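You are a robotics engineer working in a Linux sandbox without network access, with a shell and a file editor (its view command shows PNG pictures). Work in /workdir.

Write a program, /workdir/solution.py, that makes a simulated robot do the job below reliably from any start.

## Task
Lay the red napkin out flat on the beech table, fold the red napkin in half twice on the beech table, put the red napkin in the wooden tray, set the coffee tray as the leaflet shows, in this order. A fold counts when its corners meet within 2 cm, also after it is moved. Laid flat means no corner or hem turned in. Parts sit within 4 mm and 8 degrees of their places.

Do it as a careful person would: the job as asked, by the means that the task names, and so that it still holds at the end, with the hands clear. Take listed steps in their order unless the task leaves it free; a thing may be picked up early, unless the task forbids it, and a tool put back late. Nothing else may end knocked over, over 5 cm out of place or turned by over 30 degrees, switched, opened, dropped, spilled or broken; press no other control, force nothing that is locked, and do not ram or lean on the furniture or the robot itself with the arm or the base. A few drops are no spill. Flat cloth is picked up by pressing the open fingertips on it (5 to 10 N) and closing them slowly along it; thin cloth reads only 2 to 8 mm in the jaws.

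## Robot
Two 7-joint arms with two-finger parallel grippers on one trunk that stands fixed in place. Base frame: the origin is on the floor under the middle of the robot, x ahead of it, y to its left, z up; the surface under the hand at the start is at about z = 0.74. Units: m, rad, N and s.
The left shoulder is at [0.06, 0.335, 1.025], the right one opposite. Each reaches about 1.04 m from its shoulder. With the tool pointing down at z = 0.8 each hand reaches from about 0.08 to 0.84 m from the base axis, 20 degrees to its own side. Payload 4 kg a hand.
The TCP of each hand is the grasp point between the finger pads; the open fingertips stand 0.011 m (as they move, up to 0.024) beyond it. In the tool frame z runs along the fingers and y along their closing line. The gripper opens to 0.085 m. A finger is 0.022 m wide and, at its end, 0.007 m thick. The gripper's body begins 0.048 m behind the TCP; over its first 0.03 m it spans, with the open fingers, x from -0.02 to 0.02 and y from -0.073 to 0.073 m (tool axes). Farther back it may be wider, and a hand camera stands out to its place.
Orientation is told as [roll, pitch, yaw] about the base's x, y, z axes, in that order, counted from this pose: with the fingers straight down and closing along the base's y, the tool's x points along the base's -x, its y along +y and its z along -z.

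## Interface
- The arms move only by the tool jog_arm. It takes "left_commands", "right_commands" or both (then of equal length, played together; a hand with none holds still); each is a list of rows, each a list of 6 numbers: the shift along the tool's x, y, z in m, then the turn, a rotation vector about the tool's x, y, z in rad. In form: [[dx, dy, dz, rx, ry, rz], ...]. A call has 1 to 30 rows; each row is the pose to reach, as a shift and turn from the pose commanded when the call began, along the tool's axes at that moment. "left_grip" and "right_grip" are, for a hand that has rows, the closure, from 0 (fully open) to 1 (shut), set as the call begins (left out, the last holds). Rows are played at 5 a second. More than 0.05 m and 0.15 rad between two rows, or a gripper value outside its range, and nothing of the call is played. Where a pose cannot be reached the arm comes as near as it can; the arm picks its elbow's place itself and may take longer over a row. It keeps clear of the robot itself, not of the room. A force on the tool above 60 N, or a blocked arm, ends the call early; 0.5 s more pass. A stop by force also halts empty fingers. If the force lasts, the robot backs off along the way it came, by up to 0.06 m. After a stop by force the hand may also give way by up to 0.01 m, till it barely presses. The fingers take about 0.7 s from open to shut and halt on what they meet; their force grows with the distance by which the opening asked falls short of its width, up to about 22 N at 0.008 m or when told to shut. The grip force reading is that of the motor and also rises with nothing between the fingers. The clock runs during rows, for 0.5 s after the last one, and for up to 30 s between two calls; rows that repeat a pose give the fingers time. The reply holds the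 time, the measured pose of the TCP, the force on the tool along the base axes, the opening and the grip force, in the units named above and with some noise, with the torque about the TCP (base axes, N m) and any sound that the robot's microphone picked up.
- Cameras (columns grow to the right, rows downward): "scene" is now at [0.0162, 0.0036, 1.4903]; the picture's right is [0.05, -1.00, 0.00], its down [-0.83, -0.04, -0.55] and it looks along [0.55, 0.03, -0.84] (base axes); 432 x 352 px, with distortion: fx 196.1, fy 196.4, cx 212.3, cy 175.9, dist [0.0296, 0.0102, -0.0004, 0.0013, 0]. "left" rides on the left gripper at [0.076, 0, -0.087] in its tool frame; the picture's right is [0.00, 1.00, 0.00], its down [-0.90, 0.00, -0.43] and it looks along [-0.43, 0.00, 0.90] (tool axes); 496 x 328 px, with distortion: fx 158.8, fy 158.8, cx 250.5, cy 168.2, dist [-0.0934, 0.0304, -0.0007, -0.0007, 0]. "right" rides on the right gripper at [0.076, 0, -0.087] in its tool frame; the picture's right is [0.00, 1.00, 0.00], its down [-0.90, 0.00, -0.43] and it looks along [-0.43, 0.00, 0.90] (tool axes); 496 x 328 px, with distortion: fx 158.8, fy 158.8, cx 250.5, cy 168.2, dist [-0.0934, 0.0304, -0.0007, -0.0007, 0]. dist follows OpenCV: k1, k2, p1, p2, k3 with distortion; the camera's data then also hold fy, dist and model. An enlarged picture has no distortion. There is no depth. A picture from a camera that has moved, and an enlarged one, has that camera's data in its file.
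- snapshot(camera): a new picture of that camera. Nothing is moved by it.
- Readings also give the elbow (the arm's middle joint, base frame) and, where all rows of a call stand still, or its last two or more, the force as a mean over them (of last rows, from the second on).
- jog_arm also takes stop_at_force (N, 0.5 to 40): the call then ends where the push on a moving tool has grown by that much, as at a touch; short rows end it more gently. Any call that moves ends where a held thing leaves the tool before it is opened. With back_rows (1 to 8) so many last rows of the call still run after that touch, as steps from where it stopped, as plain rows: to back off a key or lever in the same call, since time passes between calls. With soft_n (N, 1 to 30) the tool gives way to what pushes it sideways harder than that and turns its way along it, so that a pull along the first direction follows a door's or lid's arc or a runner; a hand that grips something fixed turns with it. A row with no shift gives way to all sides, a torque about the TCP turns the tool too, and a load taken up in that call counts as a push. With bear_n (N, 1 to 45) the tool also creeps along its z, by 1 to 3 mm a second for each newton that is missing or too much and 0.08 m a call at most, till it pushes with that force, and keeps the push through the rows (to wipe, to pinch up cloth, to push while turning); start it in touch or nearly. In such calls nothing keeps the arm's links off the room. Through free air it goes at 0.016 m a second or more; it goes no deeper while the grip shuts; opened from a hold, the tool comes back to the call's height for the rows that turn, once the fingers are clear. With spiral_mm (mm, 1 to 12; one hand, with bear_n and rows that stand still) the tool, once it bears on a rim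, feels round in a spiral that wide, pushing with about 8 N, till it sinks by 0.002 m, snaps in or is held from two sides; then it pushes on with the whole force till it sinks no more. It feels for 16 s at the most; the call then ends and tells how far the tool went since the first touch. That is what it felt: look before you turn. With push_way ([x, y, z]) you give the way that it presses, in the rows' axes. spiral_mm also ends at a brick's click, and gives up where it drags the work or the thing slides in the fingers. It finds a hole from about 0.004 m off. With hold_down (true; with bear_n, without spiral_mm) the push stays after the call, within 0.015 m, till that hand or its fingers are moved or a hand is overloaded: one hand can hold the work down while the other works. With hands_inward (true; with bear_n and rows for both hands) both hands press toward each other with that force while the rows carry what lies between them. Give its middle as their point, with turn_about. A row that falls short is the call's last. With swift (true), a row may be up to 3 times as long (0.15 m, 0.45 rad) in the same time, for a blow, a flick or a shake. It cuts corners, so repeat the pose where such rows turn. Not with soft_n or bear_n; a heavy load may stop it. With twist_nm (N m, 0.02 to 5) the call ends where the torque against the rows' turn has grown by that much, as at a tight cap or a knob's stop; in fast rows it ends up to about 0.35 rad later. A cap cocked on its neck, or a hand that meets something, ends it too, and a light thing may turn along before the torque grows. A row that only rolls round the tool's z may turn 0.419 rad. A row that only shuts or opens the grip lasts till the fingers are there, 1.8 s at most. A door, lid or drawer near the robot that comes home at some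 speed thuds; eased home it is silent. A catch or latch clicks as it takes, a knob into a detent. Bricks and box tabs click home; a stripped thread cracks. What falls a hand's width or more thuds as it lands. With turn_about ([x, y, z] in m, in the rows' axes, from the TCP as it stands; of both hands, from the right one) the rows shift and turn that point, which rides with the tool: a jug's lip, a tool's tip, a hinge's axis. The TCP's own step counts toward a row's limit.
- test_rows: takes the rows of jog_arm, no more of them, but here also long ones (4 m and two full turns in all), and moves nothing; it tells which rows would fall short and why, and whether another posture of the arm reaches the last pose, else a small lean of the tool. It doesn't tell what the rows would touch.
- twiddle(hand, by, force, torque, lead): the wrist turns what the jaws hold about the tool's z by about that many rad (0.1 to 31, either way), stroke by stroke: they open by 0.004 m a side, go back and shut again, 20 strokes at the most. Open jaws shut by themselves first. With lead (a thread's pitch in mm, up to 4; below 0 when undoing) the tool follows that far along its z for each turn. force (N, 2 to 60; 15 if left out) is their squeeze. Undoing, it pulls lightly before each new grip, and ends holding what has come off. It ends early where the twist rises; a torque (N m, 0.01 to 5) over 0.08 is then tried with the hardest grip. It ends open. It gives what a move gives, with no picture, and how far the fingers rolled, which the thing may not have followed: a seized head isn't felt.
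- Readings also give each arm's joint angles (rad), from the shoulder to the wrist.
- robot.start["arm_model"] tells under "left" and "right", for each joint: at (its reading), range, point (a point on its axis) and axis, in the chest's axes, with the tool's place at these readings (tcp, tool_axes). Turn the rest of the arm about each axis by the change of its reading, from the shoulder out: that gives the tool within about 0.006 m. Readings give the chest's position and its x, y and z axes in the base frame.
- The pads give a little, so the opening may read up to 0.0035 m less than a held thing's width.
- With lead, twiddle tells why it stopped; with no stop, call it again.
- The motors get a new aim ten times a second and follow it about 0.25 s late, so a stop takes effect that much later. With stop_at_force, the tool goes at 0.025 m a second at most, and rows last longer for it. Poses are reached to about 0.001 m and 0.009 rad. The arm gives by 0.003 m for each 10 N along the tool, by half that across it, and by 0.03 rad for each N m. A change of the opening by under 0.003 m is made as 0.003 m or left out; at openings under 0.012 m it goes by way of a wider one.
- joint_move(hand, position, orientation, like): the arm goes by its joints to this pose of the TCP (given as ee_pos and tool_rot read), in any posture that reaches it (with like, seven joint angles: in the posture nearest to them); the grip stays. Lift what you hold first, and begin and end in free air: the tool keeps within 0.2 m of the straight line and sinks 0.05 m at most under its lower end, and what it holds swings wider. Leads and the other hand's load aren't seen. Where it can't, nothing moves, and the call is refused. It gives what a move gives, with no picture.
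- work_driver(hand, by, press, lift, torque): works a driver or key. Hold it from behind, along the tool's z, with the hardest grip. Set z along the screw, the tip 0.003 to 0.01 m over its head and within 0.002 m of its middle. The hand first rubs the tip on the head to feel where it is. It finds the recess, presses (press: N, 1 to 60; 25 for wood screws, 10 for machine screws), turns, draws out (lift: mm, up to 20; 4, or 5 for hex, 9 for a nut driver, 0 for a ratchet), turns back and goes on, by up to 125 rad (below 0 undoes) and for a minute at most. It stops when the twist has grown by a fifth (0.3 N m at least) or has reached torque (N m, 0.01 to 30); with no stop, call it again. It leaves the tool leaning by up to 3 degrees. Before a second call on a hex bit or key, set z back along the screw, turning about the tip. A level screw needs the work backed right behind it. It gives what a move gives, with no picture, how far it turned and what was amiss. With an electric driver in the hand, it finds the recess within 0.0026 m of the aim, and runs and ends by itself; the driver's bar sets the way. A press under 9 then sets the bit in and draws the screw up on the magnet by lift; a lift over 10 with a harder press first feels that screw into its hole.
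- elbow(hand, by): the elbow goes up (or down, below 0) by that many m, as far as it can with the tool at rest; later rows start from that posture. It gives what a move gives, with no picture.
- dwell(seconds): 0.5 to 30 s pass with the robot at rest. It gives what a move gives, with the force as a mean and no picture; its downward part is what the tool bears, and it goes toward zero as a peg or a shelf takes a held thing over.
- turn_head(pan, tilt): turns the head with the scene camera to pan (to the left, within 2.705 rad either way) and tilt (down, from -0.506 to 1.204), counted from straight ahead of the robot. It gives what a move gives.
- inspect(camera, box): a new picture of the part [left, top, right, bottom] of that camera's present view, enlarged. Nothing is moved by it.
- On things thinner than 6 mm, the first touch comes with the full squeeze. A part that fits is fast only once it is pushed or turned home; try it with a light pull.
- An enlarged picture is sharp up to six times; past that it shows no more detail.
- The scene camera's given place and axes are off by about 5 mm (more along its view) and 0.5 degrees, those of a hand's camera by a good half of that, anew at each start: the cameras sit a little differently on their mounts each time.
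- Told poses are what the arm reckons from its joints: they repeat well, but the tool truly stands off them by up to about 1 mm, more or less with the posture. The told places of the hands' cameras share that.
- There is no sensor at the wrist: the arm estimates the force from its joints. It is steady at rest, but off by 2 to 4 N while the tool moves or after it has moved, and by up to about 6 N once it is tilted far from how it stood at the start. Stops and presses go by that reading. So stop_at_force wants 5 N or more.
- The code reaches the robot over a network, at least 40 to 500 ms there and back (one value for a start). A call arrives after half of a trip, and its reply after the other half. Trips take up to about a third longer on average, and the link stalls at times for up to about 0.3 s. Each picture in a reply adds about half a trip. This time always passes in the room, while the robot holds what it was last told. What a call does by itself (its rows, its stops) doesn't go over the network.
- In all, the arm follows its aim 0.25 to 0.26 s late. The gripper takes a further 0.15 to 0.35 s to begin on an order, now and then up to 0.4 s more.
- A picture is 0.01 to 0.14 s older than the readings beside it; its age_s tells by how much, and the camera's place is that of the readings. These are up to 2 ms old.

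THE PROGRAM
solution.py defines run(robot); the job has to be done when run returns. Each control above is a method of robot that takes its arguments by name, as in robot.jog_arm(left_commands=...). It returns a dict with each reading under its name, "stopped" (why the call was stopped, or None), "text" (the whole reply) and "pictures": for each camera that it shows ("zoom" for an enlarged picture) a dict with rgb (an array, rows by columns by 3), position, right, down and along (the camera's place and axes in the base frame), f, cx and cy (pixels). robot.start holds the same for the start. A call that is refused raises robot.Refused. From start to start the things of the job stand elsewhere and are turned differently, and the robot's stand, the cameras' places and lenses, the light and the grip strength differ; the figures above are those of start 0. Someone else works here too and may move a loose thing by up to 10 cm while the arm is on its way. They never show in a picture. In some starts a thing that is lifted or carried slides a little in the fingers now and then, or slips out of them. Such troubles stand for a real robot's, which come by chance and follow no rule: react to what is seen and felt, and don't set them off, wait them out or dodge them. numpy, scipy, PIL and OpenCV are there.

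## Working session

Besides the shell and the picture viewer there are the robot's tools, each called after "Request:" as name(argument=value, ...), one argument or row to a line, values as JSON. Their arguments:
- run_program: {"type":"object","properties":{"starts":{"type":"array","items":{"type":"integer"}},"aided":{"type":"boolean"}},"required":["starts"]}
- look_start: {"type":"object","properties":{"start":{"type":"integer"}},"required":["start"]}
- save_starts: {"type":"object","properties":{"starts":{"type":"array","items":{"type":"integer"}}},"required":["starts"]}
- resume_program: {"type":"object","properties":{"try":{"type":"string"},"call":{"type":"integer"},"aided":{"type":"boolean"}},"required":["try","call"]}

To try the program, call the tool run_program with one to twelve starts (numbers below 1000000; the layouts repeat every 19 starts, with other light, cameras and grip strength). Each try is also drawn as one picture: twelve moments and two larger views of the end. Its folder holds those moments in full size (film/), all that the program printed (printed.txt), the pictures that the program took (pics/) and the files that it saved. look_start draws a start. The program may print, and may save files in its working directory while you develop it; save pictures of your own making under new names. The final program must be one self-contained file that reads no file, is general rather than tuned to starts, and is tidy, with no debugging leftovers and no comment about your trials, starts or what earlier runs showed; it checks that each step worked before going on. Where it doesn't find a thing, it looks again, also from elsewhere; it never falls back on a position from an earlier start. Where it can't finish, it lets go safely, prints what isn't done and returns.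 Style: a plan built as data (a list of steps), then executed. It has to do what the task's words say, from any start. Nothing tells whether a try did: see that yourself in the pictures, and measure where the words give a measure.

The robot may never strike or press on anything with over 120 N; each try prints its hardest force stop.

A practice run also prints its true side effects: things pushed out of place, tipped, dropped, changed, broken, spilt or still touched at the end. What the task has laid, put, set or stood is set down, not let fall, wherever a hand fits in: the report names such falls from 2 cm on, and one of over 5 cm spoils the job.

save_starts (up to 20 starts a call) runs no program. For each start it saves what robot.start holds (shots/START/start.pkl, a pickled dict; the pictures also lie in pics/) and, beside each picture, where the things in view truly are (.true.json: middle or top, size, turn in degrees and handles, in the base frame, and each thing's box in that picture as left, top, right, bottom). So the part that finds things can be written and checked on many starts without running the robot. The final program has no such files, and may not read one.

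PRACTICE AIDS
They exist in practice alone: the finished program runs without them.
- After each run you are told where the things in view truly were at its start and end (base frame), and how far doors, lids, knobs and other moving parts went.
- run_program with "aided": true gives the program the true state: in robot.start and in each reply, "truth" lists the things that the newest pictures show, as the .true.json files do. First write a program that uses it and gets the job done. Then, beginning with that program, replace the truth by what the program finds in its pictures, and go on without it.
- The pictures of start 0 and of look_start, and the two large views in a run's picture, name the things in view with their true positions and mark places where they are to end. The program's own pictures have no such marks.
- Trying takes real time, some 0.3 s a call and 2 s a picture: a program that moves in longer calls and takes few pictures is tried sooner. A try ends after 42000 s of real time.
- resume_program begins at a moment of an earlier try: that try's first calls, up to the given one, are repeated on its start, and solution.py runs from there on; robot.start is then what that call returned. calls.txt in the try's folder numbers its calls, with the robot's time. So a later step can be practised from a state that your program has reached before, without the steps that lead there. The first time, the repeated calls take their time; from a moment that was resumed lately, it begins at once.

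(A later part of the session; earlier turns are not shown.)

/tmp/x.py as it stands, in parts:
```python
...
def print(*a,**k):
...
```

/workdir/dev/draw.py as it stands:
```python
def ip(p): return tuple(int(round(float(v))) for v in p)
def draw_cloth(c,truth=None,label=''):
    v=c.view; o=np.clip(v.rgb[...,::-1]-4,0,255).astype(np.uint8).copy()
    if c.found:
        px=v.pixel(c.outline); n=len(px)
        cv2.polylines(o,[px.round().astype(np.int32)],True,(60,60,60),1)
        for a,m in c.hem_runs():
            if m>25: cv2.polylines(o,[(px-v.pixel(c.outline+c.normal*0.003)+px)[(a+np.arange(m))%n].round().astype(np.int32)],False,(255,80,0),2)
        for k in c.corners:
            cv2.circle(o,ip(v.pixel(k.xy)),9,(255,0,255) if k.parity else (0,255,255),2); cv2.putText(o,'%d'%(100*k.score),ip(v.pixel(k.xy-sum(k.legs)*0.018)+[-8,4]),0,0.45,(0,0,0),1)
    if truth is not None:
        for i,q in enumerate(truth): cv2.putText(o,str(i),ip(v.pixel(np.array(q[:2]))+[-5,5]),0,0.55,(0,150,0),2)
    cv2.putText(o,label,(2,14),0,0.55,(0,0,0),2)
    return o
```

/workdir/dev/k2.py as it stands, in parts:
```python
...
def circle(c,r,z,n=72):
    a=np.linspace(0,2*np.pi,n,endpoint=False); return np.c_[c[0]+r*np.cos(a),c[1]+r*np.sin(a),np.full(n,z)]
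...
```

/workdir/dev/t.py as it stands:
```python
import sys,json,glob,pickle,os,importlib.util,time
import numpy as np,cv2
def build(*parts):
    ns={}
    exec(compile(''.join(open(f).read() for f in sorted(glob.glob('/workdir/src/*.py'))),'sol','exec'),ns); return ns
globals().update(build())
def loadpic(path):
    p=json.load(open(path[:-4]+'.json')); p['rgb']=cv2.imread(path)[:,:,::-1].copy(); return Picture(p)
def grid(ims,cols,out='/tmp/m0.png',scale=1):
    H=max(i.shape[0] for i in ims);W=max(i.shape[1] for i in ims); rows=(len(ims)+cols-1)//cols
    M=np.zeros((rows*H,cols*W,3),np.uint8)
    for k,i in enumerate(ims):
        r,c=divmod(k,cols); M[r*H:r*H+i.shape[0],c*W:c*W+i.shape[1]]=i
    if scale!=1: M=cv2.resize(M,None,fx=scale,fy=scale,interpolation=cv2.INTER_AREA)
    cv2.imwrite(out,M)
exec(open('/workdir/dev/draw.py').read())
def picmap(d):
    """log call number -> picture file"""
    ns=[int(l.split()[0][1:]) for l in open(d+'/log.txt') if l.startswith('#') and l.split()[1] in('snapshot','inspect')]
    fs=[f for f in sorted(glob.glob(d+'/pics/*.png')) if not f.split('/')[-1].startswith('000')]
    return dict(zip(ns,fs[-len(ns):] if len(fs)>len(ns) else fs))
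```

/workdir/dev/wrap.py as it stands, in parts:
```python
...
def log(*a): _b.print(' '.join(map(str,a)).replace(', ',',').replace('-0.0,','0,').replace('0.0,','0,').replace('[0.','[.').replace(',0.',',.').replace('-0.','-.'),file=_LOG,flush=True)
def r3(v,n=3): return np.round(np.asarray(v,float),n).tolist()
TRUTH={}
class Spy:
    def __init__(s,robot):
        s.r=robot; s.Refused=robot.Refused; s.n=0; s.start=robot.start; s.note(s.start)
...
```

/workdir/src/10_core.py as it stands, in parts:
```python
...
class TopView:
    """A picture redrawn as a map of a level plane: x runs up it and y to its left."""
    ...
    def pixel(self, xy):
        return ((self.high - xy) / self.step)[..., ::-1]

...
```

Request:
run_program(
  starts=[20,24,27,29,32,35,36,38,41,42,45,49],
  aided=true,
)

```text
start 20: the program ran to its end; ended at 470 s after 275 calls; force stops 0; side effects: guest basket was pushed out of place; picture: runs/040_start20/film.png
truly, at the start (base frame, m): red napkin middle [0.346, 0.019, 0.76], its own corners [[0.354, 0.036, 0.74], [0.446, -0.009, 0.741], [0.328, 0.013, 0.792], [0.217, 0.081, 0.741]], 25% lying open; beech table top [0.6, 0.03, 0.74], turned -90.0 degrees; wooden tray inside top [0.362, 0.293, 0.745], turned -89.0 degrees; copper coffee tray middle [0.305, -0.273, 0.745], turned -94.0 degrees; coffee saucer middle [0.54, -0.227, 0.754], turned -78.0 degrees; small water tumbler middle [0.441, -0.219, 0.78], turned -78.0 degrees; brass sweet dish middle [0.462, -0.298, 0.757], turned -78.0 degrees; lemon cologne bottle middle [0.493, -0.353, 0.784], turned -78.0 degrees; guest cup middle [0.577, -0.352, 0.772], turned -78.0 degrees; domed dish lid middle [0.486, -0.415, 0.767], turned -78.0 degrees;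 crockery tray middle [0.52, -0.305, 0.744], turned -78.0 degrees; wooden tray middle [0.362, 0.293, 0.754], turned -89.0 degrees; coffee tray leaflet middle [0.754, -0.041, 0.873], turned -79.0 degrees
truly, at the end (base frame, m): red napkin middle [0.357, 0.484, 0.748], its own corners [[0.38, 0.385, 0.763], [0.393, 0.401, 0.753], [0.378, 0.409, 0.76], [0.377, 0.384, 0.763]], 28% lying open; beech table top [0.6, 0.03, 0.74], turned -90.0 degrees; wooden tray inside top [0.363, 0.497, 0.745], turned -89.0 degrees; copper coffee tray middle [0.305, -0.273, 0.745], turned -94.0 degrees; coffee saucer middle [0.54, -0.227, 0.754], turned -78.0 degrees; small water tumbler middle [0.441, -0.219, 0.78], turned -78.0 degrees; brass sweet dish middle [0.462, -0.298, 0.757], turned -78.0 degrees; lemon cologne bottle middle [0.493, -0.353, 0.784], turned -78.0 degrees; guest cup middle [0.577, -0.352, 0.772], turned -78.0 degrees; domed dish lid middle [0.486, -0.415, 0.767], turned -78.0 degrees; wooden tray middle [0.363, 0.497, 0.754], turned -89.0 degrees; crockery tray middle [0.52, -0.305, 0.744], turned -78.0 degrees
flat 366 0.99; fold1 [1, 4]; (est 16) fold2 430 20;  the napkin does not lie folded in the wooden tray ([3, 16], 25); time up 468.7;

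start 24: the program ran to its end; ended at 454 s after 234 calls; force stops 0; side effects: guest basket was pushed out of place; picture: runs/040_start24/film.png
truly, at the start (base frame, m): red napkin middle [0.34, -0.109, 0.754], its own corners [[0.338, -0.097, 0.741], [0.453, -0.119, 0.748], [0.37, -0.1, 0.79], [0.215, -0.046, 0.741]], 24% lying open; beech table top [0.6, -0.12, 0.74], turned -90.0 degrees; wooden tray inside top [0.387, 0.171, 0.745], turned -62.0 degrees; copper coffee tray middle [0.32, -0.45, 0.745], turned -90.0 degrees; coffee saucer middle [0.54, -0.377, 0.754], turned -78.0 degrees; small water tumbler middle [0.441, -0.369, 0.78], turned -78.0 degrees; brass sweet dish middle [0.462, -0.448, 0.757], turned -78.0 degrees; lemon cologne bottle middle [0.493, -0.503, 0.784], turned -78.0 degrees; guest cup middle [0.605, -0.595, 0.768], turned 23.0 degrees; domed dish lid middle [0.589, -0.488, 0.767], turned 20.0 degrees; crockery tray middle [0.52, -0.455, 0.744], turned -78.0 degrees; wooden tray middle [0.387, 0.171, 0.754], turned -62.0 degrees; coffee tray leaflet middle [0.735, -0.21, 0.873], turned -82.0 degrees
truly, at the end (base frame, m): red napkin middle [0.378, 0.326, 0.748], its own corners [[0.333, 0.25, 0.753], [0.332, 0.232, 0.747], [0.334, 0.234, 0.752], [0.336, 0.237, 0.753]], 26% lying open; beech table top [0.6, -0.12, 0.74], turned -90.0 degrees; wooden tray inside top [0.387, 0.327, 0.745], turned -62.0 degrees; copper coffee tray middle [0.32, -0.45, 0.745], turned -90.0 degrees; coffee saucer middle [0.54, -0.377, 0.754], turned -78.0 degrees; small water tumbler middle [0.441, -0.369, 0.78], turned -78.0 degrees; brass sweet dish middle [0.462, -0.448, 0.757], turned -78.0 degrees; lemon cologne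 bottle middle [0.493, -0.503, 0.784], turned -78.0 degrees; guest cup middle [0.605, -0.595, 0.768], turned 23.0 degrees; domed dish lid middle [0.589, -0.488, 0.767], turned 20.0 degrees; crockery tray middle [0.52, -0.455, 0.744], turned -78.0 degrees; wooden tray middle [0.387, 0.327, 0.754], turned -62.0 degrees; coffee tray leaflet middle [0.735, -0.21, 0.873], turned -82.0 degrees
flat 135 0.96; fold1 [2, 3];  the second fold is not true ([3, 5], 21); flat 348 0.99; fold1 [3, 3]; (est 7) fold2 416 8; (est 18)  the napkin does not lie folded in the wooden tray ([2, 3], 18); time up 452.9;

start 27: the program ran to its end; ended at 516 s after 267 calls; force stops 0; side effects: none; picture: runs/040_start27/film.png
truly, at the start (base frame, m): red napkin middle [0.432, -0.078, 0.761], its own corners [[0.413, -0.092, 0.741], [0.522, -0.097, 0.742], [0.389, -0.096, 0.765], [0.337, -0.049, 0.741]], 18% lying open; beech table top [0.6, -0.07, 0.74], turned -90.0 degrees; wooden tray inside top [0.44, 0.253, 0.745], turned -85.0 degrees; copper coffee tray middle [0.292, -0.434, 0.745], turned -90.0 degrees; coffee saucer middle [0.54, -0.327, 0.754], turned -78.0 degrees; small water tumbler middle [0.441, -0.319, 0.78], turned -78.0 degrees; brass sweet dish middle [0.462, -0.398, 0.757], turned -78.0 degrees; lemon cologne bottle middle [0.493, -0.453, 0.784], turned -78.0 degrees; guest cup middle [0.622, -0.474, 0.776], turned 37.0 degrees; domed dish lid middle [0.486, -0.515, 0.767], turned -78.0 degrees; crockery tray middle [0.52, -0.405, 0.744], turned -78.0 degrees; wooden tray middle [0.44, 0.253, 0.754], turned -85.0 degrees; coffee tray leaflet middle [0.743, -0.138, 0.873], turned -102.0 degrees
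truly, at the end (base frame, m): red napkin middle [0.446, 0.26, 0.749], its own corners [[0.405, 0.166, 0.746], [0.404, 0.182, 0.756], [0.415, 0.17, 0.758], [0.407, 0.17, 0.747]], 25% lying open; beech table top [0.6, -0.07, 0.74], turned -90.0 degrees; wooden tray inside top [0.44, 0.252, 0.745], turned -85.0 degrees; copper coffee tray middle [0.292, -0.434, 0.745], turned -90.0 degrees; coffee saucer middle [0.54, -0.327, 0.754], turned -78.0 degrees; small water tumbler middle [0.441, -0.319, 0.78], turned -78.0 degrees; brass sweet dish middle [0.462, -0.398, 0.757], turned -78.0 degrees; lemon cologne bottle middle [0.499, -0.458, 0.759], turned -138.0 degrees; guest cup middle [0.602, -0.499, 0.773], turned 34.0 degrees; domed dish lid middle [0.486, -0.515, 0.767], turned -78.0 degrees; crockery tray middle [0.52, -0.405, 0.744], turned -78.0 degrees; wooden tray middle [0.44, 0.252, 0.754], turned -85.0 degrees; coffee tray leaflet middle [0.763, -0.102, 0.873], turned -100.0 degrees
flat 152 0.96; fold1 [4, 5]; (est 16) fold2 229 22; (est 14) tray 263 16; bottle fallen 90; bottle fallen 90; bottle fallen 90; cup stands 10;

start 29: the program ran to its end; ended at 416 s after 209 calls; force stops 0; side effects: none; picture: runs/040_start29/film.png
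truly, at the start (base frame, m): red napkin middle [0.419, -0.043, 0.756], its own corners [[0.399, -0.043, 0.74], [0.508, -0.057, 0.741], [0.383, -0.073, 0.745], [0.303, 0.003, 0.741]], 22% lying open; beech table top [0.6, -0.07, 0.74], turned -90.0 degrees; wooden tray inside top [0.471, 0.196, 0.745], turned -92.0 degrees; copper coffee tray middle [0.301, -0.406, 0.745], turned -90.0 degrees; coffee saucer middle [0.54, -0.327, 0.754], turned -78.0 degrees; small water tumbler middle [0.441, -0.319, 0.78], turned -78.0 degrees; brass sweet dish middle [0.462, -0.398, 0.757], turned -78.0 degrees; lemon cologne bottle middle [0.493, -0.453, 0.784], turned -78.0 degrees; guest cup middle [0.592, -0.465, 0.772], turned 113.0 degrees; domed dish lid middle [0.486, -0.515, 0.767], turned -78.0 degrees; crockery tray middle [0.52, -0.405, 0.744], turned -78.0 degrees; coffee tray leaflet middle [0.752, -0.107, 0.873], turned -96.0 degrees; wooden tray middle [0.471, 0.196, 0.754], turned -92.0 degrees
truly, at the end (base frame, m): red napkin middle [0.465, 0.187, 0.749], its own corners [[0.407, 0.123, 0.765], [0.422, 0.104, 0.752], [0.413, 0.107, 0.753], [0.413, 0.106, 0.751]], 26% lying open; beech table top [0.6, -0.07, 0.74], turned -90.0 degrees; wooden tray inside top [0.472, 0.192, 0.745], turned -92.0 degrees; copper coffee tray middle [0.301, -0.406, 0.745], turned -90.0 degrees; coffee saucer middle [0.54, -0.327, 0.754], turned -78.0 degrees; small water tumbler middle [0.441, -0.319, 0.78], turned -78.0 degrees; brass sweet dish middle [0.462, -0.398, 0.757], turned -78.0 degrees; lemon cologne bottle middle [0.493, -0.453, 0.784], turned -78.0 degrees; guest cup middle [0.592, -0.465, 0.772], turned 113.0 degrees; domed dish lid middle [0.486, -0.515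, 0.767], turned -78.0 degrees; crockery tray middle [0.52, -0.405, 0.744], turned -78.0 degrees; wooden tray middle [0.472, 0.192, 0.754], turned -92.0 degrees
flat 311 0.96; fold1 [3, 12]; (est 13) fold2 372 21; (est 11) tray 399 24;

start 32: the program ran to its end; ended at 564 s after 265 calls; force stops 0; side effects: guest basket was pushed out of place; picture: runs/040_start32/film.png
truly, at the start (base frame, m): red napkin middle [0.415, 0.04, 0.762], its own corners [[0.423, 0.049, 0.741], [0.529, 0.017, 0.741], [0.375, -0.003, 0.775], [0.283, 0.09, 0.741]], 24% lying open; beech table top [0.65, -0.02, 0.74], turned -90.0 degrees; wooden tray inside top [0.489, 0.235, 0.745], turned -81.0 degrees; copper coffee tray middle [0.359, -0.357, 0.745], turned -89.0 degrees; coffee saucer middle [0.59, -0.277, 0.754], turned -78.0 degrees; small water tumbler middle [0.491, -0.268, 0.78], turned -78.0 degrees; brass sweet dish middle [0.512, -0.348, 0.757], turned -78.0 degrees; lemon cologne bottle middle [0.543, -0.403, 0.784], turned -78.0 degrees; guest cup middle [0.627, -0.402, 0.772], turned -78.0 degrees; domed dish lid middle [0.536, -0.464, 0.767], turned -78.0 degrees; wooden tray middle [0.489, 0.235, 0.754], turned -81.0 degrees; coffee tray leaflet middle [0.802, -0.088, 0.873], turned -88.0 degrees; crockery tray middle [0.57, -0.355, 0.744], turned -78.0 degrees
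truly, at the end (base frame, m): red napkin middle [0.369, -0.007, 0.741], its own corners [[0.245, -0.095, 0.71], [0.491, -0.087, 0.741], [0.525, 0.117, 0.741], [0.236, 0.143, 0.733]], 81% lying open; beech table top [0.65, -0.02, 0.74], turned -90.0 degrees; wooden tray inside top [0.489, 0.439, 0.745], turned -81.0 degrees; copper coffee tray middle [0.359, -0.357, 0.745], turned -89.0 degrees; coffee saucer middle [0.59, -0.277, 0.754], turned -78.0 degrees; small water tumbler middle [0.491, -0.268, 0.78], turned -78.0 degrees; brass sweet dish middle [0.505, -0.343, 0.757], turned -75.0 degrees; lemon cologne bottle middle [0.603, -0.146, 0.78], turned -50.0 degrees; guest cup middle [0.627, -0.402, 0.772], turned -78.0 degrees; domed dish lid middle [0.538, -0.459, 0.767], turned -78.0 degrees; coffee tray leaflet middle [0.802, -0.088, 0.873], turned -88.0 degrees; wooden tray middle [0.489, 0.439, 0.754], turned -81.0 degrees; crockery tray middle [0.57, -0.355, 0.744], turned -78.0 degrees
time up 422.9; bottle fallen 90; bottle fallen 90; bottle fallen 90;

start 35: the program ran to its end; ended at 494 s after 283 calls; force stops 0; side effects: guest basket was pushed out of place; picture: runs/040_start35/film.png
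truly, at the start (base frame, m): red napkin middle [0.426, -0.048, 0.758], its own corners [[0.416, -0.039, 0.741], [0.531, -0.052, 0.742], [0.465, -0.033, 0.767], [0.311, 0.015, 0.742]], 25% lying open; beech table top [0.65, -0.02, 0.74], turned -90.0 degrees; wooden tray inside top [0.441, 0.217, 0.745], turned -104.0 degrees; copper coffee tray middle [0.342, -0.355, 0.745], turned -91.0 degrees; coffee saucer middle [0.564, -0.243, 0.757], turned 92.0 degrees; small water tumbler middle [0.491, -0.269, 0.78], turned -78.0 degrees; brass sweet dish middle [0.512, -0.348, 0.757], turned -78.0 degrees; lemon cologne bottle middle [0.543, -0.403, 0.784], turned -78.0 degrees; guest cup middle [0.627, -0.402, 0.772], turned -78.0 degrees; domed dish lid middle [0.536, -0.464, 0.767], turned -78.0 degrees; wooden tray middle [0.441, 0.217, 0.754], turned -104.0 degrees; crockery tray middle [0.57, -0.355, 0.744], turned -78.0 degrees; coffee tray leaflet middle [0.808, -0.052, 0.873], turned -100.0 degrees
truly, at the end (base frame, m): red napkin middle [0.55, -0.017, 0.749], its own corners [[0.604, 0.149, 0.741], [0.451, 0.016, 0.741], [0.551, -0.145, 0.742], [0.486, -0.077, 0.748]], 33% lying open; beech table top [0.65, -0.02, 0.74], turned -90.0 degrees; wooden tray inside top [0.44, 0.439, 0.745], turned -104.0 degrees; copper coffee tray middle [0.342, -0.355, 0.745], turned -91.0 degrees; coffee saucer middle [0.566, -0.241, 0.757], turned 94.0 degrees; small water tumbler middle [0.495, -0.275, 0.767], turned -124.0 degrees; brass sweet dish middle [0.512, -0.348, 0.757], turned -78.0 degrees; lemon cologne bottle middle [0.543, -0.403, 0.784], turned -78.0 degrees; guest cup middle [0.627, -0.402, 0.772], turned -78.0 degrees; domed dish lid middle [0.536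, -0.464, 0.767], turned -78.0 degrees; wooden tray middle [0.44, 0.439, 0.754], turned -104.0 degrees; crockery tray middle [0.57, -0.355, 0.744], turned -78.0 degrees
flat 192 1.0; fold1 [3, 6];  the second fold is not true ([2, 26], 57); time up 355.8; tumbler fallen 87; tumbler fallen 87; tumbler fallen 87;

start 36: the program ran to its end; ended at 391 s after 205 calls; force stops 0; side effects: guest basket was pushed out of place; picture: runs/040_start36/film.png
truly, at the start (base frame, m): red napkin middle [0.445, -0.069, 0.757], its own corners [[0.455, -0.05, 0.741], [0.56, -0.061, 0.741], [0.465, -0.117, 0.78], [0.316, -0.015, 0.741]], 26% lying open; beech table top [0.65, -0.02, 0.74], turned -90.0 degrees; wooden tray inside top [0.484, 0.227, 0.745], turned -120.0 degrees; copper coffee tray middle [0.356, -0.328, 0.745], turned -91.0 degrees; coffee saucer middle [0.59, -0.277, 0.754], turned -78.0 degrees; small water tumbler middle [0.491, -0.269, 0.78], turned -78.0 degrees; brass sweet dish middle [0.512, -0.348, 0.757], turned -78.0 degrees; lemon cologne bottle middle [0.543, -0.403, 0.784], turned -78.0 degrees; guest cup middle [0.662, -0.409, 0.772], turned -20.0 degrees; domed dish lid middle [0.536, -0.465, 0.767], turned -78.0 degrees; wooden tray middle [0.484, 0.227, 0.754], turned -120.0 degrees; crockery tray middle [0.57, -0.355, 0.744], turned -78.0 degrees; coffee tray leaflet middle [0.792, -0.078, 0.873], turned -93.0 degrees
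truly, at the end (base frame, m): red napkin middle [0.383, 0.017, 0.749], its own corners [[0.466, -0.027, 0.754], [0.26, 0.008, 0.742], [0.238, -0.023, 0.756], [0.463, -0.012, 0.754]], 33% lying open; beech table top [0.65, -0.02, 0.74], turned -90.0 degrees; wooden tray inside top [0.486, 0.422, 0.745], turned -120.0 degrees; copper coffee tray middle [0.356, -0.328, 0.745], turned -91.0 degrees; coffee saucer middle [0.59, -0.277, 0.754], turned -78.0 degrees; small water tumbler middle [0.491, -0.269, 0.78], turned -78.0 degrees; brass sweet dish middle [0.512, -0.348, 0.757], turned -78.0 degrees; lemon cologne bottle middle [0.543, -0.403, 0.784], turned -78.0 degrees; guest cup middle [0.662, -0.409, 0.772], turned -20.0 degrees; domed dish lid middle [0.536, -0.465, 0.767], turned -78.0 degrees; wooden tray middle [0.486, 0.422, 0.754], turned -120.0 degrees; crockery tray middle [0.57, -0.355, 0.744], turned -78.0 degrees
flat 232 0.97;  the first fold is not true ([18, 26], 313); time up 390.9;

start 38: the program ran to its end; ended at 359 s after 182 calls; force stops 0; side effects: guest basket was pushed out of place; picture: runs/040_start38/film.png
truly, at the start (base frame, m): red napkin middle [0.348, 0.021, 0.762], its own corners [[0.337, 0.018, 0.741], [0.433, 0.04, 0.741], [0.354, 0.007, 0.788], [0.227, 0.003, 0.741]], 21% lying open; beech table top [0.6, 0.03, 0.74], turned -90.0 degrees; wooden tray inside top [0.395, 0.237, 0.745], turned -120.0 degrees; copper coffee tray middle [0.305, -0.269, 0.745], turned -94.0 degrees; coffee saucer middle [0.54, -0.227, 0.754], turned -78.0 degrees; small water tumbler middle [0.441, -0.219, 0.78], turned -78.0 degrees; brass sweet dish middle [0.462, -0.298, 0.757], turned -78.0 degrees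; lemon cologne bottle middle [0.493, -0.353, 0.784], turned -78.0 degrees; guest cup middle [0.577, -0.352, 0.772], turned -78.0 degrees; domed dish lid middle [0.486, -0.415, 0.767], turned -78.0 degrees; wooden tray middle [0.395, 0.237, 0.754], turned -120.0 degrees; crockery tray middle [0.52, -0.305, 0.744], turned -78.0 degrees; coffee tray leaflet middle [0.74, -0.052, 0.873], turned -82.0 degrees
truly, at the end (base frame, m): red napkin middle [0.418, 0.114, 0.745], its own corners [[0.273, 0.11, 0.742], [0.255, 0.116, 0.742], [0.467, 0.053, 0.748], [0.508, 0.026, 0.746]], 46% lying open; beech table top [0.6, 0.03, 0.74], turned -90.0 degrees; wooden tray inside top [0.395, 0.478, 0.745], turned -120.0 degrees; copper coffee tray middle [0.305, -0.269, 0.745], turned -94.0 degrees; coffee saucer middle [0.54, -0.227, 0.754], turned -78.0 degrees; small water tumbler middle [0.441, -0.219, 0.78], turned -78.0 degrees; brass sweet dish middle [0.462, -0.298, 0.757], turned -78.0 degrees; lemon cologne bottle middle [0.493, -0.353, 0.784], turned -78.0 degrees; guest cup middle [0.577, -0.352, 0.772], turned -78.0 degrees; domed dish lid middle [0.486, -0.415, 0.767], turned -78.0 degrees; wooden tray middle [0.395, 0.478, 0.754], turned -120.0 degrees; crockery tray middle [0.52, -0.305, 0.744], turned -78.0 degrees
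flat 233 0.98; fold1 [1, 1];  the second fold is not true ([2, 7], 165); time up 358.9;

start 41: the program ran to its end; ended at 376 s after 203 calls; force stops 0; side effects: guest basket was pushed out of place; picture: runs/040_start41/film.png
truly, at the start (base frame, m): red napkin middle [0.48, -0.033, 0.764], its own corners [[0.466, -0.039, 0.741], [0.576, -0.016, 0.742], [0.507, -0.066, 0.787], [0.37, -0.054, 0.741]], 20% lying open; beech table top [0.65, -0.02, 0.74], turned -90.0 degrees; wooden tray inside top [0.512, 0.258, 0.745], turned -89.0 degrees; copper coffee tray middle [0.359, -0.357, 0.745], turned -88.0 degrees; coffee saucer middle [0.59, -0.277, 0.754], turned -78.0 degrees; small water tumbler middle [0.491, -0.269, 0.78], turned -78.0 degrees; brass sweet dish middle [0.512, -0.348, 0.757], turned -78.0 degrees; lemon cologne bottle middle [0.543, -0.403, 0.784], turned -78.0 degrees; guest cup middle [0.666, -0.424, 0.772], turned -9.0 degrees; domed dish lid middle [0.536, -0.465, 0.767], turned -78.0 degrees; wooden tray middle [0.512, 0.258, 0.754], turned -89.0 degrees; crockery tray middle [0.57, -0.355, 0.744], turned -78.0 degrees; coffee tray leaflet middle [0.766, 0.015, 0.873], turned -86.0 degrees
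truly, at the end (base frame, m): red napkin middle [0.536, 0.008, 0.745], its own corners [[0.579, -0.147, 0.741], [0.422, 0.02, 0.741], [0.587, 0.198, 0.747], [0.427, 0.01, 0.746]], 39% lying open; beech table top [0.65, -0.02, 0.74], turned -90.0 degrees; wooden tray inside top [0.513, 0.416, 0.745], turned -88.0 degrees; copper coffee tray middle [0.359, -0.357, 0.745], turned -88.0 degrees; coffee saucer middle [0.59, -0.277, 0.754], turned -78.0 degrees; small water tumbler middle [0.491, -0.269, 0.78], turned -78.0 degrees; brass sweet dish middle [0.512, -0.348, 0.757], turned -78.0 degrees; lemon cologne bottle middle [0.543, -0.403, 0.784], turned -78.0 degrees; guest cup middle [0.666, -0.424, 0.772], turned -9.0 degrees; domed dish lid middle [0.536, -0.465, 0.767], turned -78.0 degrees; wooden tray middle [0.513, 0.416, 0.754], turned -88.0 degrees; crockery tray middle [0.57, -0.355, 0.744], turned -78.0 degrees
flat 108 0.97; fold1 [2, 2]; (est 11) fold2 168 9; (est 19)  the napkin does not lie folded in the wooden tray ([4, 8], 17); time up 375.6;

start 42: the program ran to its end; ended at 485 s after 220 calls; force stops 0; side effects: guest basket was pushed out of place; picture: runs/040_start42/film.png
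truly, at the start (base frame, m): red napkin middle [0.393, -0.076, 0.765], its own corners [[0.376, -0.076, 0.741], [0.478, -0.062, 0.741], [0.379, -0.099, 0.75], [0.279, -0.066, 0.741]], 17% lying open; beech table top [0.6, -0.07, 0.74], turned -90.0 degrees; wooden tray inside top [0.425, 0.191, 0.745], turned -62.0 degrees; copper coffee tray middle [0.308, -0.382, 0.745], turned -89.0 degrees; coffee saucer middle [0.54, -0.327, 0.754], turned -78.0 degrees; small water tumbler middle [0.441, -0.318, 0.78], turned -78.0 degrees; brass sweet dish middle [0.462, -0.398, 0.757], turned -78.0 degrees; lemon cologne bottle middle [0.493, -0.453, 0.784], turned -78.0 degrees; guest cup middle [0.586, -0.476, 0.772], turned 94.0 degrees; domed dish lid middle [0.486, -0.514, 0.767], turned -78.0 degrees; wooden tray middle [0.425, 0.191, 0.754], turned -62.0 degrees; crockery tray middle [0.52, -0.405, 0.744], turned -78.0 degrees; coffee tray leaflet middle [0.74, -0.042, 0.873], turned -83.0 degrees
truly, at the end (base frame, m): red napkin middle [0.383, 0.004, 0.743], its own corners [[0.242, -0.141, 0.741], [0.236, 0.144, 0.741], [0.524, 0.151, 0.745], [0.527, -0.137, 0.749]], 93% lying open; beech table top [0.6, -0.07, 0.74], turned -90.0 degrees; wooden tray inside top [0.423, 0.376, 0.745], turned -62.0 degrees; copper coffee tray middle [0.308, -0.382, 0.745], turned -89.0 degrees; coffee saucer middle [0.54, -0.327, 0.754], turned -78.0 degrees; small water tumbler middle [0.441, -0.318, 0.78], turned -78.0 degrees; brass sweet dish middle [0.461, -0.386, 0.757], turned -77.0 degrees; lemon cologne bottle middle [0.453, -0.638, 0.78], turned -72.0 degrees; guest cup middle [0.586, -0.476, 0.772], turned 94.0 degrees; domed dish lid middle [0.486, -0.514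, 0.767], turned -78.0 degrees; wooden tray middle [0.423, 0.376, 0.754], turned -62.0 degrees; crockery tray middle [0.52, -0.405, 0.744], turned -78.0 degrees
time up 372.4; bottle fallen 90; bottle stands 0;

start 45: the program ran to its end; ended at 849 s after 439 calls; force stops 0; side effects: none; picture: runs/040_start45/film.png
truly, at the start (base frame, m): red napkin middle [0.459, 0.06, 0.762], its own corners [[0.443, 0.043, 0.741], [0.549, 0.063, 0.741], [0.384, 0.028, 0.769], [0.36, 0.055, 0.741]], 18% lying open; beech table top [0.6, 0.03, 0.74], turned -90.0 degrees; wooden tray inside top [0.449, 0.246, 0.745], turned -78.0 degrees; copper coffee tray middle [0.302, -0.292, 0.745], turned -92.0 degrees; coffee saucer middle [0.54, -0.227, 0.754], turned -78.0 degrees; small water tumbler middle [0.441, -0.219, 0.78], turned -78.0 degrees; brass sweet dish middle [0.462, -0.298, 0.757], turned -78.0 degrees; lemon cologne bottle middle [0.493, -0.353, 0.784], turned -78.0 degrees; guest cup middle [0.606, -0.333, 0.772], turned -14.0 degrees; domed dish lid middle [0.486, -0.415, 0.767], turned -78.0 degrees; wooden tray middle [0.449, 0.246, 0.754], turned -78.0 degrees; crockery tray middle [0.52, -0.305, 0.744], turned -78.0 degrees; coffee tray leaflet middle [0.722, 0.027, 0.873], turned -94.0 degrees
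truly, at the end (base frame, m): red napkin middle [0.461, 0.253, 0.748], its own corners [[0.437, 0.158, 0.746], [0.439, 0.155, 0.746], [0.441, 0.16, 0.748], [0.436, 0.161, 0.754]], 26% lying open; beech table top [0.6, 0.03, 0.74], turned -90.0 degrees; wooden tray inside top [0.449, 0.25, 0.745], turned -78.0 degrees; copper coffee tray middle [0.302, -0.292, 0.745], turned -92.0 degrees; coffee saucer middle [0.54, -0.227, 0.754], turned -78.0 degrees; small water tumbler middle [0.44, -0.23, 0.767], turned -22.0 degrees; brass sweet dish middle [0.465, -0.295, 0.757], turned -73.0 degrees; lemon cologne bottle middle [0.52, -0.096, 0.78], turned -36.0 degrees; guest cup middle [0.566, -0.352, 0.772], turned -39.0 degrees; domed dish lid middle [0.486, -0.415, 0.767], turned -78.0 degrees; wooden tray middle [0.449, 0.25, 0.754], turned -78.0 degrees; crockery tray middle [0.52, -0.305, 0.744], turned -78.0 degrees
flat 163 0.98; fold1 [3, 4]; (est 10) fold2 240 7; (est 7) tray 275 6; bottle fallen 90; bottle stands 0; cup fallen 86; cup stands 0; tumbler fallen 87; tumbler fallen 87; tumbler fallen 87;

start 49: the program ran to its end; ended at 495 s after 238 calls; force stops 0; side effects: guest basket was pushed out of place; picture: runs/040_start49/film.png
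truly, at the start (base frame, m): red napkin middle [0.459, -0.019, 0.762], its own corners [[0.443, -0.025, 0.741], [0.546, -0.038, 0.741], [0.467, -0.051, 0.786], [0.35, 0.019, 0.741]], 18% lying open; beech table top [0.6, 0.03, 0.74], turned -90.0 degrees; wooden tray inside top [0.405, 0.384, 0.745], turned -89.0 degrees; copper coffee tray middle [0.302, -0.274, 0.745], turned -89.0 degrees; coffee saucer middle [0.54, -0.227, 0.754], turned -78.0 degrees; small water tumbler middle [0.441, -0.219, 0.78], turned -78.0 degrees; brass sweet dish middle [0.462, -0.298, 0.757], turned -78.0 degrees; lemon cologne bottle middle [0.493, -0.353, 0.784], turned -78.0 degrees; guest cup middle [0.609, -0.355, 0.772], turned 36.0 degrees; domed dish lid middle [0.486, -0.415, 0.767], turned -78.0 degrees; coffee tray leaflet middle [0.675, 0.103, 0.873], turned -94.0 degrees; crockery tray middle [0.52, -0.305, 0.744], turned -78.0 degrees; wooden tray middle [0.405, 0.384, 0.754], turned -89.0 degrees
truly, at the end (base frame, m): red napkin middle [0.41, 0.095, 0.743], its own corners [[0.268, 0.19, 0.741], [0.519, 0.232, 0.756], [0.559, -0.038, 0.741], [0.274, -0.042, 0.741]], 85% lying open; beech table top [0.6, 0.03, 0.74], turned -90.0 degrees; wooden tray inside top [0.405, 0.479, 0.745], turned -90.0 degrees; copper coffee tray middle [0.302, -0.274, 0.745], turned -89.0 degrees; coffee saucer middle [0.54, -0.227, 0.754], turned -78.0 degrees; small water tumbler middle [0.441, -0.219, 0.78], turned -78.0 degrees; brass sweet dish middle [0.462, -0.298, 0.757], turned -78.0 degrees; lemon cologne bottle middle [0.542, -0.497, 0.78], turned -92.0 degrees; guest cup middle [0.609, -0.355, 0.772], turned 36.0 degrees; domed dish lid middle [0.486, -0.415, 0.767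], turned -78.0 degrees; crockery tray middle [0.52, -0.305, 0.744], turned -78.0 degrees; wooden tray middle [0.405, 0.479, 0.754], turned -90.0 degrees; coffee tray leaflet middle [0.679, 0.104, 0.873], turned -93.0 degrees
time up 377.9; bottle fallen 90; bottle stands 0;
```

```bash
cd /workdir; for s in 20 24 27 29 32 35 36 38 41 42 45 49; do echo "== $s"; grep -E "^(LOOK|INTO|PLAN|NEAR False|PRINT|SPREAD)" runs/040_start$s/log.txt | python3 -c "
import sys,re
o=[]
for l in sys.stdin:
    w=l.split()
    if w[0] in('LOOK','INTO'): o.append('%s[%s %d a%s b%s]'%('|' if w[0]=='LOOK' else '|T',w[1],float(w[5]),w[7][1:4] if w[7][0]=='0' else '1',max(eval(w[15]))))
    elif w[0]=='PLAN': o.append('n%s%s%s%s'%(w[2],'H' if w[4]=='True' else '', '+' if w[6]=='1' else '-','O' if 'OVER' in l else ''))
    elif w[0]=='NEAR': o.append('MISS')
    elif w[0]=='PRINT' and ('could not' in l or 'flat' in l): o.append('<%s>'%('FAIL' if 'could' in l else 'FLAT'))
print(''.join(o))
"; done
```

```text
== 20
|[01 24 a.26 b20]n2+|[02 58 a.54 b17]n2H-|[03 88 a.94 b19]|[04 111 a.97 b16]|[05 133 a.97 b15]n2H+O|[06 156 a.86 b20]|[07 167 a.86 b14]n2H-|[08 198 a.95 b15]MISS|[09 214 a.97 b19]MISS|[10 229 a.96 b11]n2H+|[11 259 a.90 b23]|[12 282 a.92 b3]n2H+|[13 320 a.88 b11]|[14 343 a.93 b8]|[15 365 a.98 b6]<FLAT>|[16 365 a.98 b5]|[17 390 a.50 b5]|[18 390 a.50 b3]|[19 430 a.25 b6]|[20 435 a.25 b5]|T[21 463 a.27 b20]<FAIL>|T[22 468 a.27 b20]|[23 468 a.27 b20]
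== 24
|[01 42 a.25 b23]n2+|[02 81 a.75 b39]n2H-|[03 111 a.97 b6]|[04 135 a1 b4]<FLAT>|[05 135 a1 b4]|[06 160 a.52 b3]|[07 160 a.52 b3]|[08 201 a.25 b5]<FAIL>|[09 201 a.25 b5]n1+|[10 228 a.26 b45]n2+|[11 263 a.52 b27]n2H-|[12 291 a.82 b12]n2H+|[13 324 a.99 b5]|[14 347 a1 b2]<FLAT>|[15 347 a1 b2]|[16 373 a.51 b2]|[17 373 a.51 b2]|[18 416 a.25 b2]|[19 420 a.25 b2]|T[20 447 a.25 b9]<FAIL>|T[21 452 a.25 b9]|[22 452 a.25 b9]
== 27
|[01 29 a.18 b19]n2+|[02 66 a.56 b14]n2+|[03 99 a.60 b10]n2H-|[04 133 a.95 b5]MISS|[05 152 a.96 b11]<FLAT>|[06 152 a.96 b11]|[07 182 a.49 b6]|[08 182 a.49 b6]|[09 228 a.24 b4]|[10 233 a.25 b4]|T[11 263 a.24 b8]
== 29
|[01 40 a.22 b28]n2+|[02 69 a.36 b36]n2+|[03 102 a.38 b15]n2+|[04 132 a.34 b49]n1+|[05 160 a.29 b30]n2+|[06 199 a.31 b68]n2+|[07 229 a.66 b27]n2H-|[08 259 a.88 b14]n2+|[09 289 a.97 b16]|[10 311 a.98 b9]<FLAT>|[11 311 a.98 b9]|[12 334 a.50 b4]|[13 334 a.50 b4]|[14 371 a.25 b8]|[15 375 a.25 b8]|T[16 399 a.25 b7]
== 32
|[01 27 a.23 b18]n2+|[02 63 a.50 b33]n2H-|[03 90 a1 b32]n2H+|[04 128 a1 b8]n2H+|[05 162 a1 b15]n2H+|[06 197 a1 b11]n2H+|[07 222 a1 b8]n2H+|[08 256 a1 b13]n2H+|[09 286 a1 b11]n2H+|[10 321 a1 b7]n2H+|[11 355 a1 b5]n2H+|[12 389 a1 b42]n2H+|[13 422 a1 b8]
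== 35
|[01 22 a.26 b31]n2+|[02 56 a.39 b19]n2H-|[03 86 a.76 b18]n2H+|[04 116 a.82 b14]n2H+|[05 149 a.98 b14]|[06 170 a.94 b4]|[07 191 a1 b4]<FLAT>|[08 191 a1 b3]|[09 215 a.52 b2]|[10 215 a.52 b2]|[11 251 a.26 b13]<FAIL>|[12 251 a.26 b14]n2+|[13 284 a.35 b22]n2+|[14 319 a.31 b19]n2+|[15 355 a.35 b18]
== 36
|[01 21 a.26 b20]n2+|[02 62 a.11 b27]n1+|[03 90 a.30 b-16]n2+|[04 119 a.84 b26]n2H-|[05 137 a.90 b21]n2+|[06 166 a.85 b10]n2H-|[07 192 a.85 b9]n2H+|[08 218 a1 b7]MISS|[09 232 a1 b5]<FLAT>|[10 232 a1 b7]|[11 257 a.52 b12]<FAIL>|[12 257 a.52 b12]n2+|[13 289 a.35 b30]n2+|[14 318 a.38 b13]n2H-|[15 335 a.38 b14]n2H-|[16 364 a.35 b35]n1+|[17 390 a.34 b56]
== 38
|[01 23 a.22 b30]n2+|[02 59 a.23 b25]n2+|[03 89 a.27 b17]n2+|[04 127 a.50 b20]n1+|[05 150 a.34 b16]n2+|[06 182 a.80 b14]n2H-|[07 210 a.95 b9]|[08 233 a.98 b3]<FLAT>|[09 233 a.98 b3]|[10 260 a.49 b7]|[11 260 a.49 b7]|[12 298 a.31 b31]<FAIL>|[13 298 a.31 b32]n2H-|[14 329 a.29 b68]n1+|[15 358 a.46 b24]
== 41
|[01 24 a.21 b21]n2+|[02 58 a.45 b17]n2H-|[03 86 a.97 b5]|[04 108 a.99 b4]<FLAT>|[05 108 a.99 b4]|[06 133 a.51 b5]|[07 133 a.51 b5]|[08 168 a.26 b4]|[09 172 a.26 b4]|T[10 196 a.26 b12]<FAIL>|T[11 201 a.26 b12]|[12 201 a.26 b12]n1+|[13 225 a.38 b70]n2+|[14 256 a.31 b63]n2+|[15 288 a.46 b23]n2H-|[16 319 a.51 b27]n1+|[17 343 a.25 b51]n2+|[18 375 a.40 b41]
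== 42
|[01 45 a.18 b14]n2+|[02 78 a.51 b14]n2+|[03 109 a.38 b30]n2H-|[04 143 a.56 b108]n1+|[05 174 a.45 b42]n2+|[06 209 a.55 b39]n2+|[07 249 a.53 b9]n2H+|[08 280 a.50 b19]n1+|[09 306 a.34 b26]n2+|[10 340 a.84 b12]n2H-|[11 372 a.95 b1]
== 45
|[01 28 a.18 b28]n2+|[02 64 a.37 b40]n2+|[03 106 a.62 b4]n2H-|[04 136 a.95 b8]|[05 162 a.97 b4]<FLAT>|[06 162 a.97 b3]|[07 192 a.50 b3]|[08 192 a.50 b2]|[09 239 a.25 b4]|[10 245 a.25 b5]|T[11 275 a.24 b5]
== 49
|[01 23 a.18 b36]n1+|[02 47 a.35 b34]n2+|[03 78 a.42 b15]n2+|[04 116 a.30 b22]n2+|[05 152 a.27 b26]n1+|[06 176 a.29 b66]n2+|[07 211 a.54 b17]n2H-|[08 242 a.68 b10]n2+|[09 274 a.75 b13]n2H-|[10 301 a.79 b19]n2H-|[11 333 a.77 b23]n2H+|[12 377 a.85 b10]
```

```bash
cd /workdir; cat dev/zs.py; cat dev/fv.py | head -40; python3 dev/zs.py 040 5 0.8 20:18 20:19 20:21 24:07 24:08 24:18 24:20 27:09 27:11 29:13 29:14 29:16 41:08 41:10 45:11
```

```text
"""zs.py run cols scale start:tag ... : raw top views (no marks) with true corners"""
import sys; exec(open('/workdir/dev/t.py').read())
import re
def looks(run,s):
    d=f'/workdir/runs/{run}_start{s}'; pm=picmap(d); out={}; L=open(d+'/log.txt').read().split('\n')
    for i,l in enumerate(L):
        if l.startswith('LOOK'):
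            w=l.split(); t=L[i+1].split(); out[w[1]]=(pm[int(w[3])],eval(t[4]) if t and t[0]=='TRUE' else None,t[2] if t else '')
    return out
if __name__=='__main__':
    run,cols,sc=sys.argv[1],int(sys.argv[2]),float(sys.argv[3]); ims=[]
    for a in sys.argv[4:]:
        s,tag=a.split(':'); f,C,op=looks(run,s)[tag]; P=loadpic(f); c=np.mean(C,0)[:2] if float(op)>0.7 else None
        if c is None: c=P.position[:2]+P.axes[2,:2]*(0.74-P.position[2])/P.axes[2,2]; c=np.array([0.39,c[1]])
        v=TopView(P,c-0.175,c+0.175,0.001/sc); o=np.clip(v.rgb[...,::-1]-4,0,255).astype(np.uint8).copy()
        for i,q in enumerate(C): cv2.circle(o,ip(v.pixel(np.array(q[:2]))),2,(0,200,0),-1)
        cv2.putText(o,a+' '+op+' z'+','.join('%d'%(1000*q[2]-740) for q in C),(2,12),0,0.45,(0,0,0),1); ims.append(o)
    grid(ims,cols)
import sys; exec(open('/workdir/dev/t.py').read())
# fv.py run_start ... : page views and the looks after them
ims=[]
for a in sys.argv[1:]:
    d='/workdir/runs/'+a; pm=picmap(d); L=open(d+'/log.txt').read().split('\n'); last=None
    for i,l in enumerate(L):
        if l.startswith('#') and 'inspect' in l: last=int(l.split()[0][1:])
        if l.startswith('HEM'):
            m=np.array(eval(l.split()[2]))+(0,0.075); nxt=[int(k.split()[0][1:]) for k in L[i:] if k.startswith('#') and 'inspect scene' in k][:1]
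            for n in [last]+nxt:
                v=TopView(loadpic(pm[n]),m-(0.105,0.115),m+(0.105,0.115),0.0006); o=np.clip(v.rgb[...,::-1]-4,0,255).astype(np.uint8).copy(); cv2.putText(o,a+' %d'%n,(2,12),0,0.45,(0,0,0),1); ims.append(o)
        if l.startswith('INTO'): ims.append(cv2.imread(d+'/top_%s.png'%l.split()[1]))
grid(ims,int(os.environ.get('C',3)))Traceback (most recent call last):
  File "/workdir/dev/zs.py", line 13, in <module>
    s,tag=a.split(':'); f,C,op=looks(run,s)[tag]; P=loadpic(f); c=np.mean(C,0)[:2] if float(op)>0.7 else None
                               ~~~~~~~~~~~~^^^^^
KeyError: '21'
```

```bash
cd /workdir; cat > dev/zq.py <<'E'
"""zq.py run cols px start:tag ... : close top views of the folded napkin with its true corners"""
import sys; exec(open('/workdir/dev/t.py').read())
def looks(run,s):
    d=f'/workdir/runs/{run}_start{s}'; pm=picmap(d); out={}; L=open(d+'/log.txt').read().split('\n')
    for i,l in enumerate(L):
        if l.startswith(('LOOK','INTO')):
            w=l.split(); t=L[i+1].split(); im=cv2.imread(d+'/top_%s.png'%w[1])
            out[w[1]]=(pm[int(w[3])],eval(t[4]) if t and t[0]=='TRUE' else None,t[2] if t else '',w[0]=='INTO')
    return out
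def where(P,z):
    c=P.position[:2]+P.axes[2,:2]*(z-P.position[2])/P.axes[2,2]; v=TopView(P,c-0.4,c+0.4,0.002,z)
    m=(v.red>0.85)&(v.yellow<0.3)&v.seen; m=ndimage.binary_opening(m,np.ones((2,2))); l,n=ndimage.label(ndimage.binary_dilation(m,iterations=8))
    k=np.argmax(np.bincount(l[m])); return v.xy[m&(l==k)].mean(0)
if __name__=='__main__':
    run,cols,px=sys.argv[1],int(sys.argv[2]),int(sys.argv[3]); ims=[]; R=float(os.environ.get('R',0.115))
    for a in sys.argv[4:]:
        s,tag=a.split(':'); f,C,op,tray=looks(run,s)[tag]; P=loadpic(f); z=0.747 if tray else 0.742; c=where(P,z)
        v=TopView(P,c-R,c+R,2*R/px,z); o=np.clip(v.rgb[...,::-1]-4,0,255).astype(np.uint8).copy()
        for i,q in enumerate(C or []):
            p=ip(v.pixel(np.array(q[:2]))); cv2.circle(o,p,2,[(0,200,0),(255,0,0),(0,0,0),(0,255,255)][i],-1)
        cv2.putText(o,a+' z'+','.join('%d'%(1000*q[2]-740) for q in C or []),(2,12),0,0.45,(0,0,0),1); ims.append(o)
    grid(ims,cols)
E
grep -n "def ip" dev/draw.py; python3 dev/zq.py 040 4 330 20:19 20:21 24:08 35:11 24:18 24:20 27:09 27:11 29:14 29:16 41:08 41:10
```

```text
1:def ip(p): return tuple(int(round(float(v))) for v in p)
```

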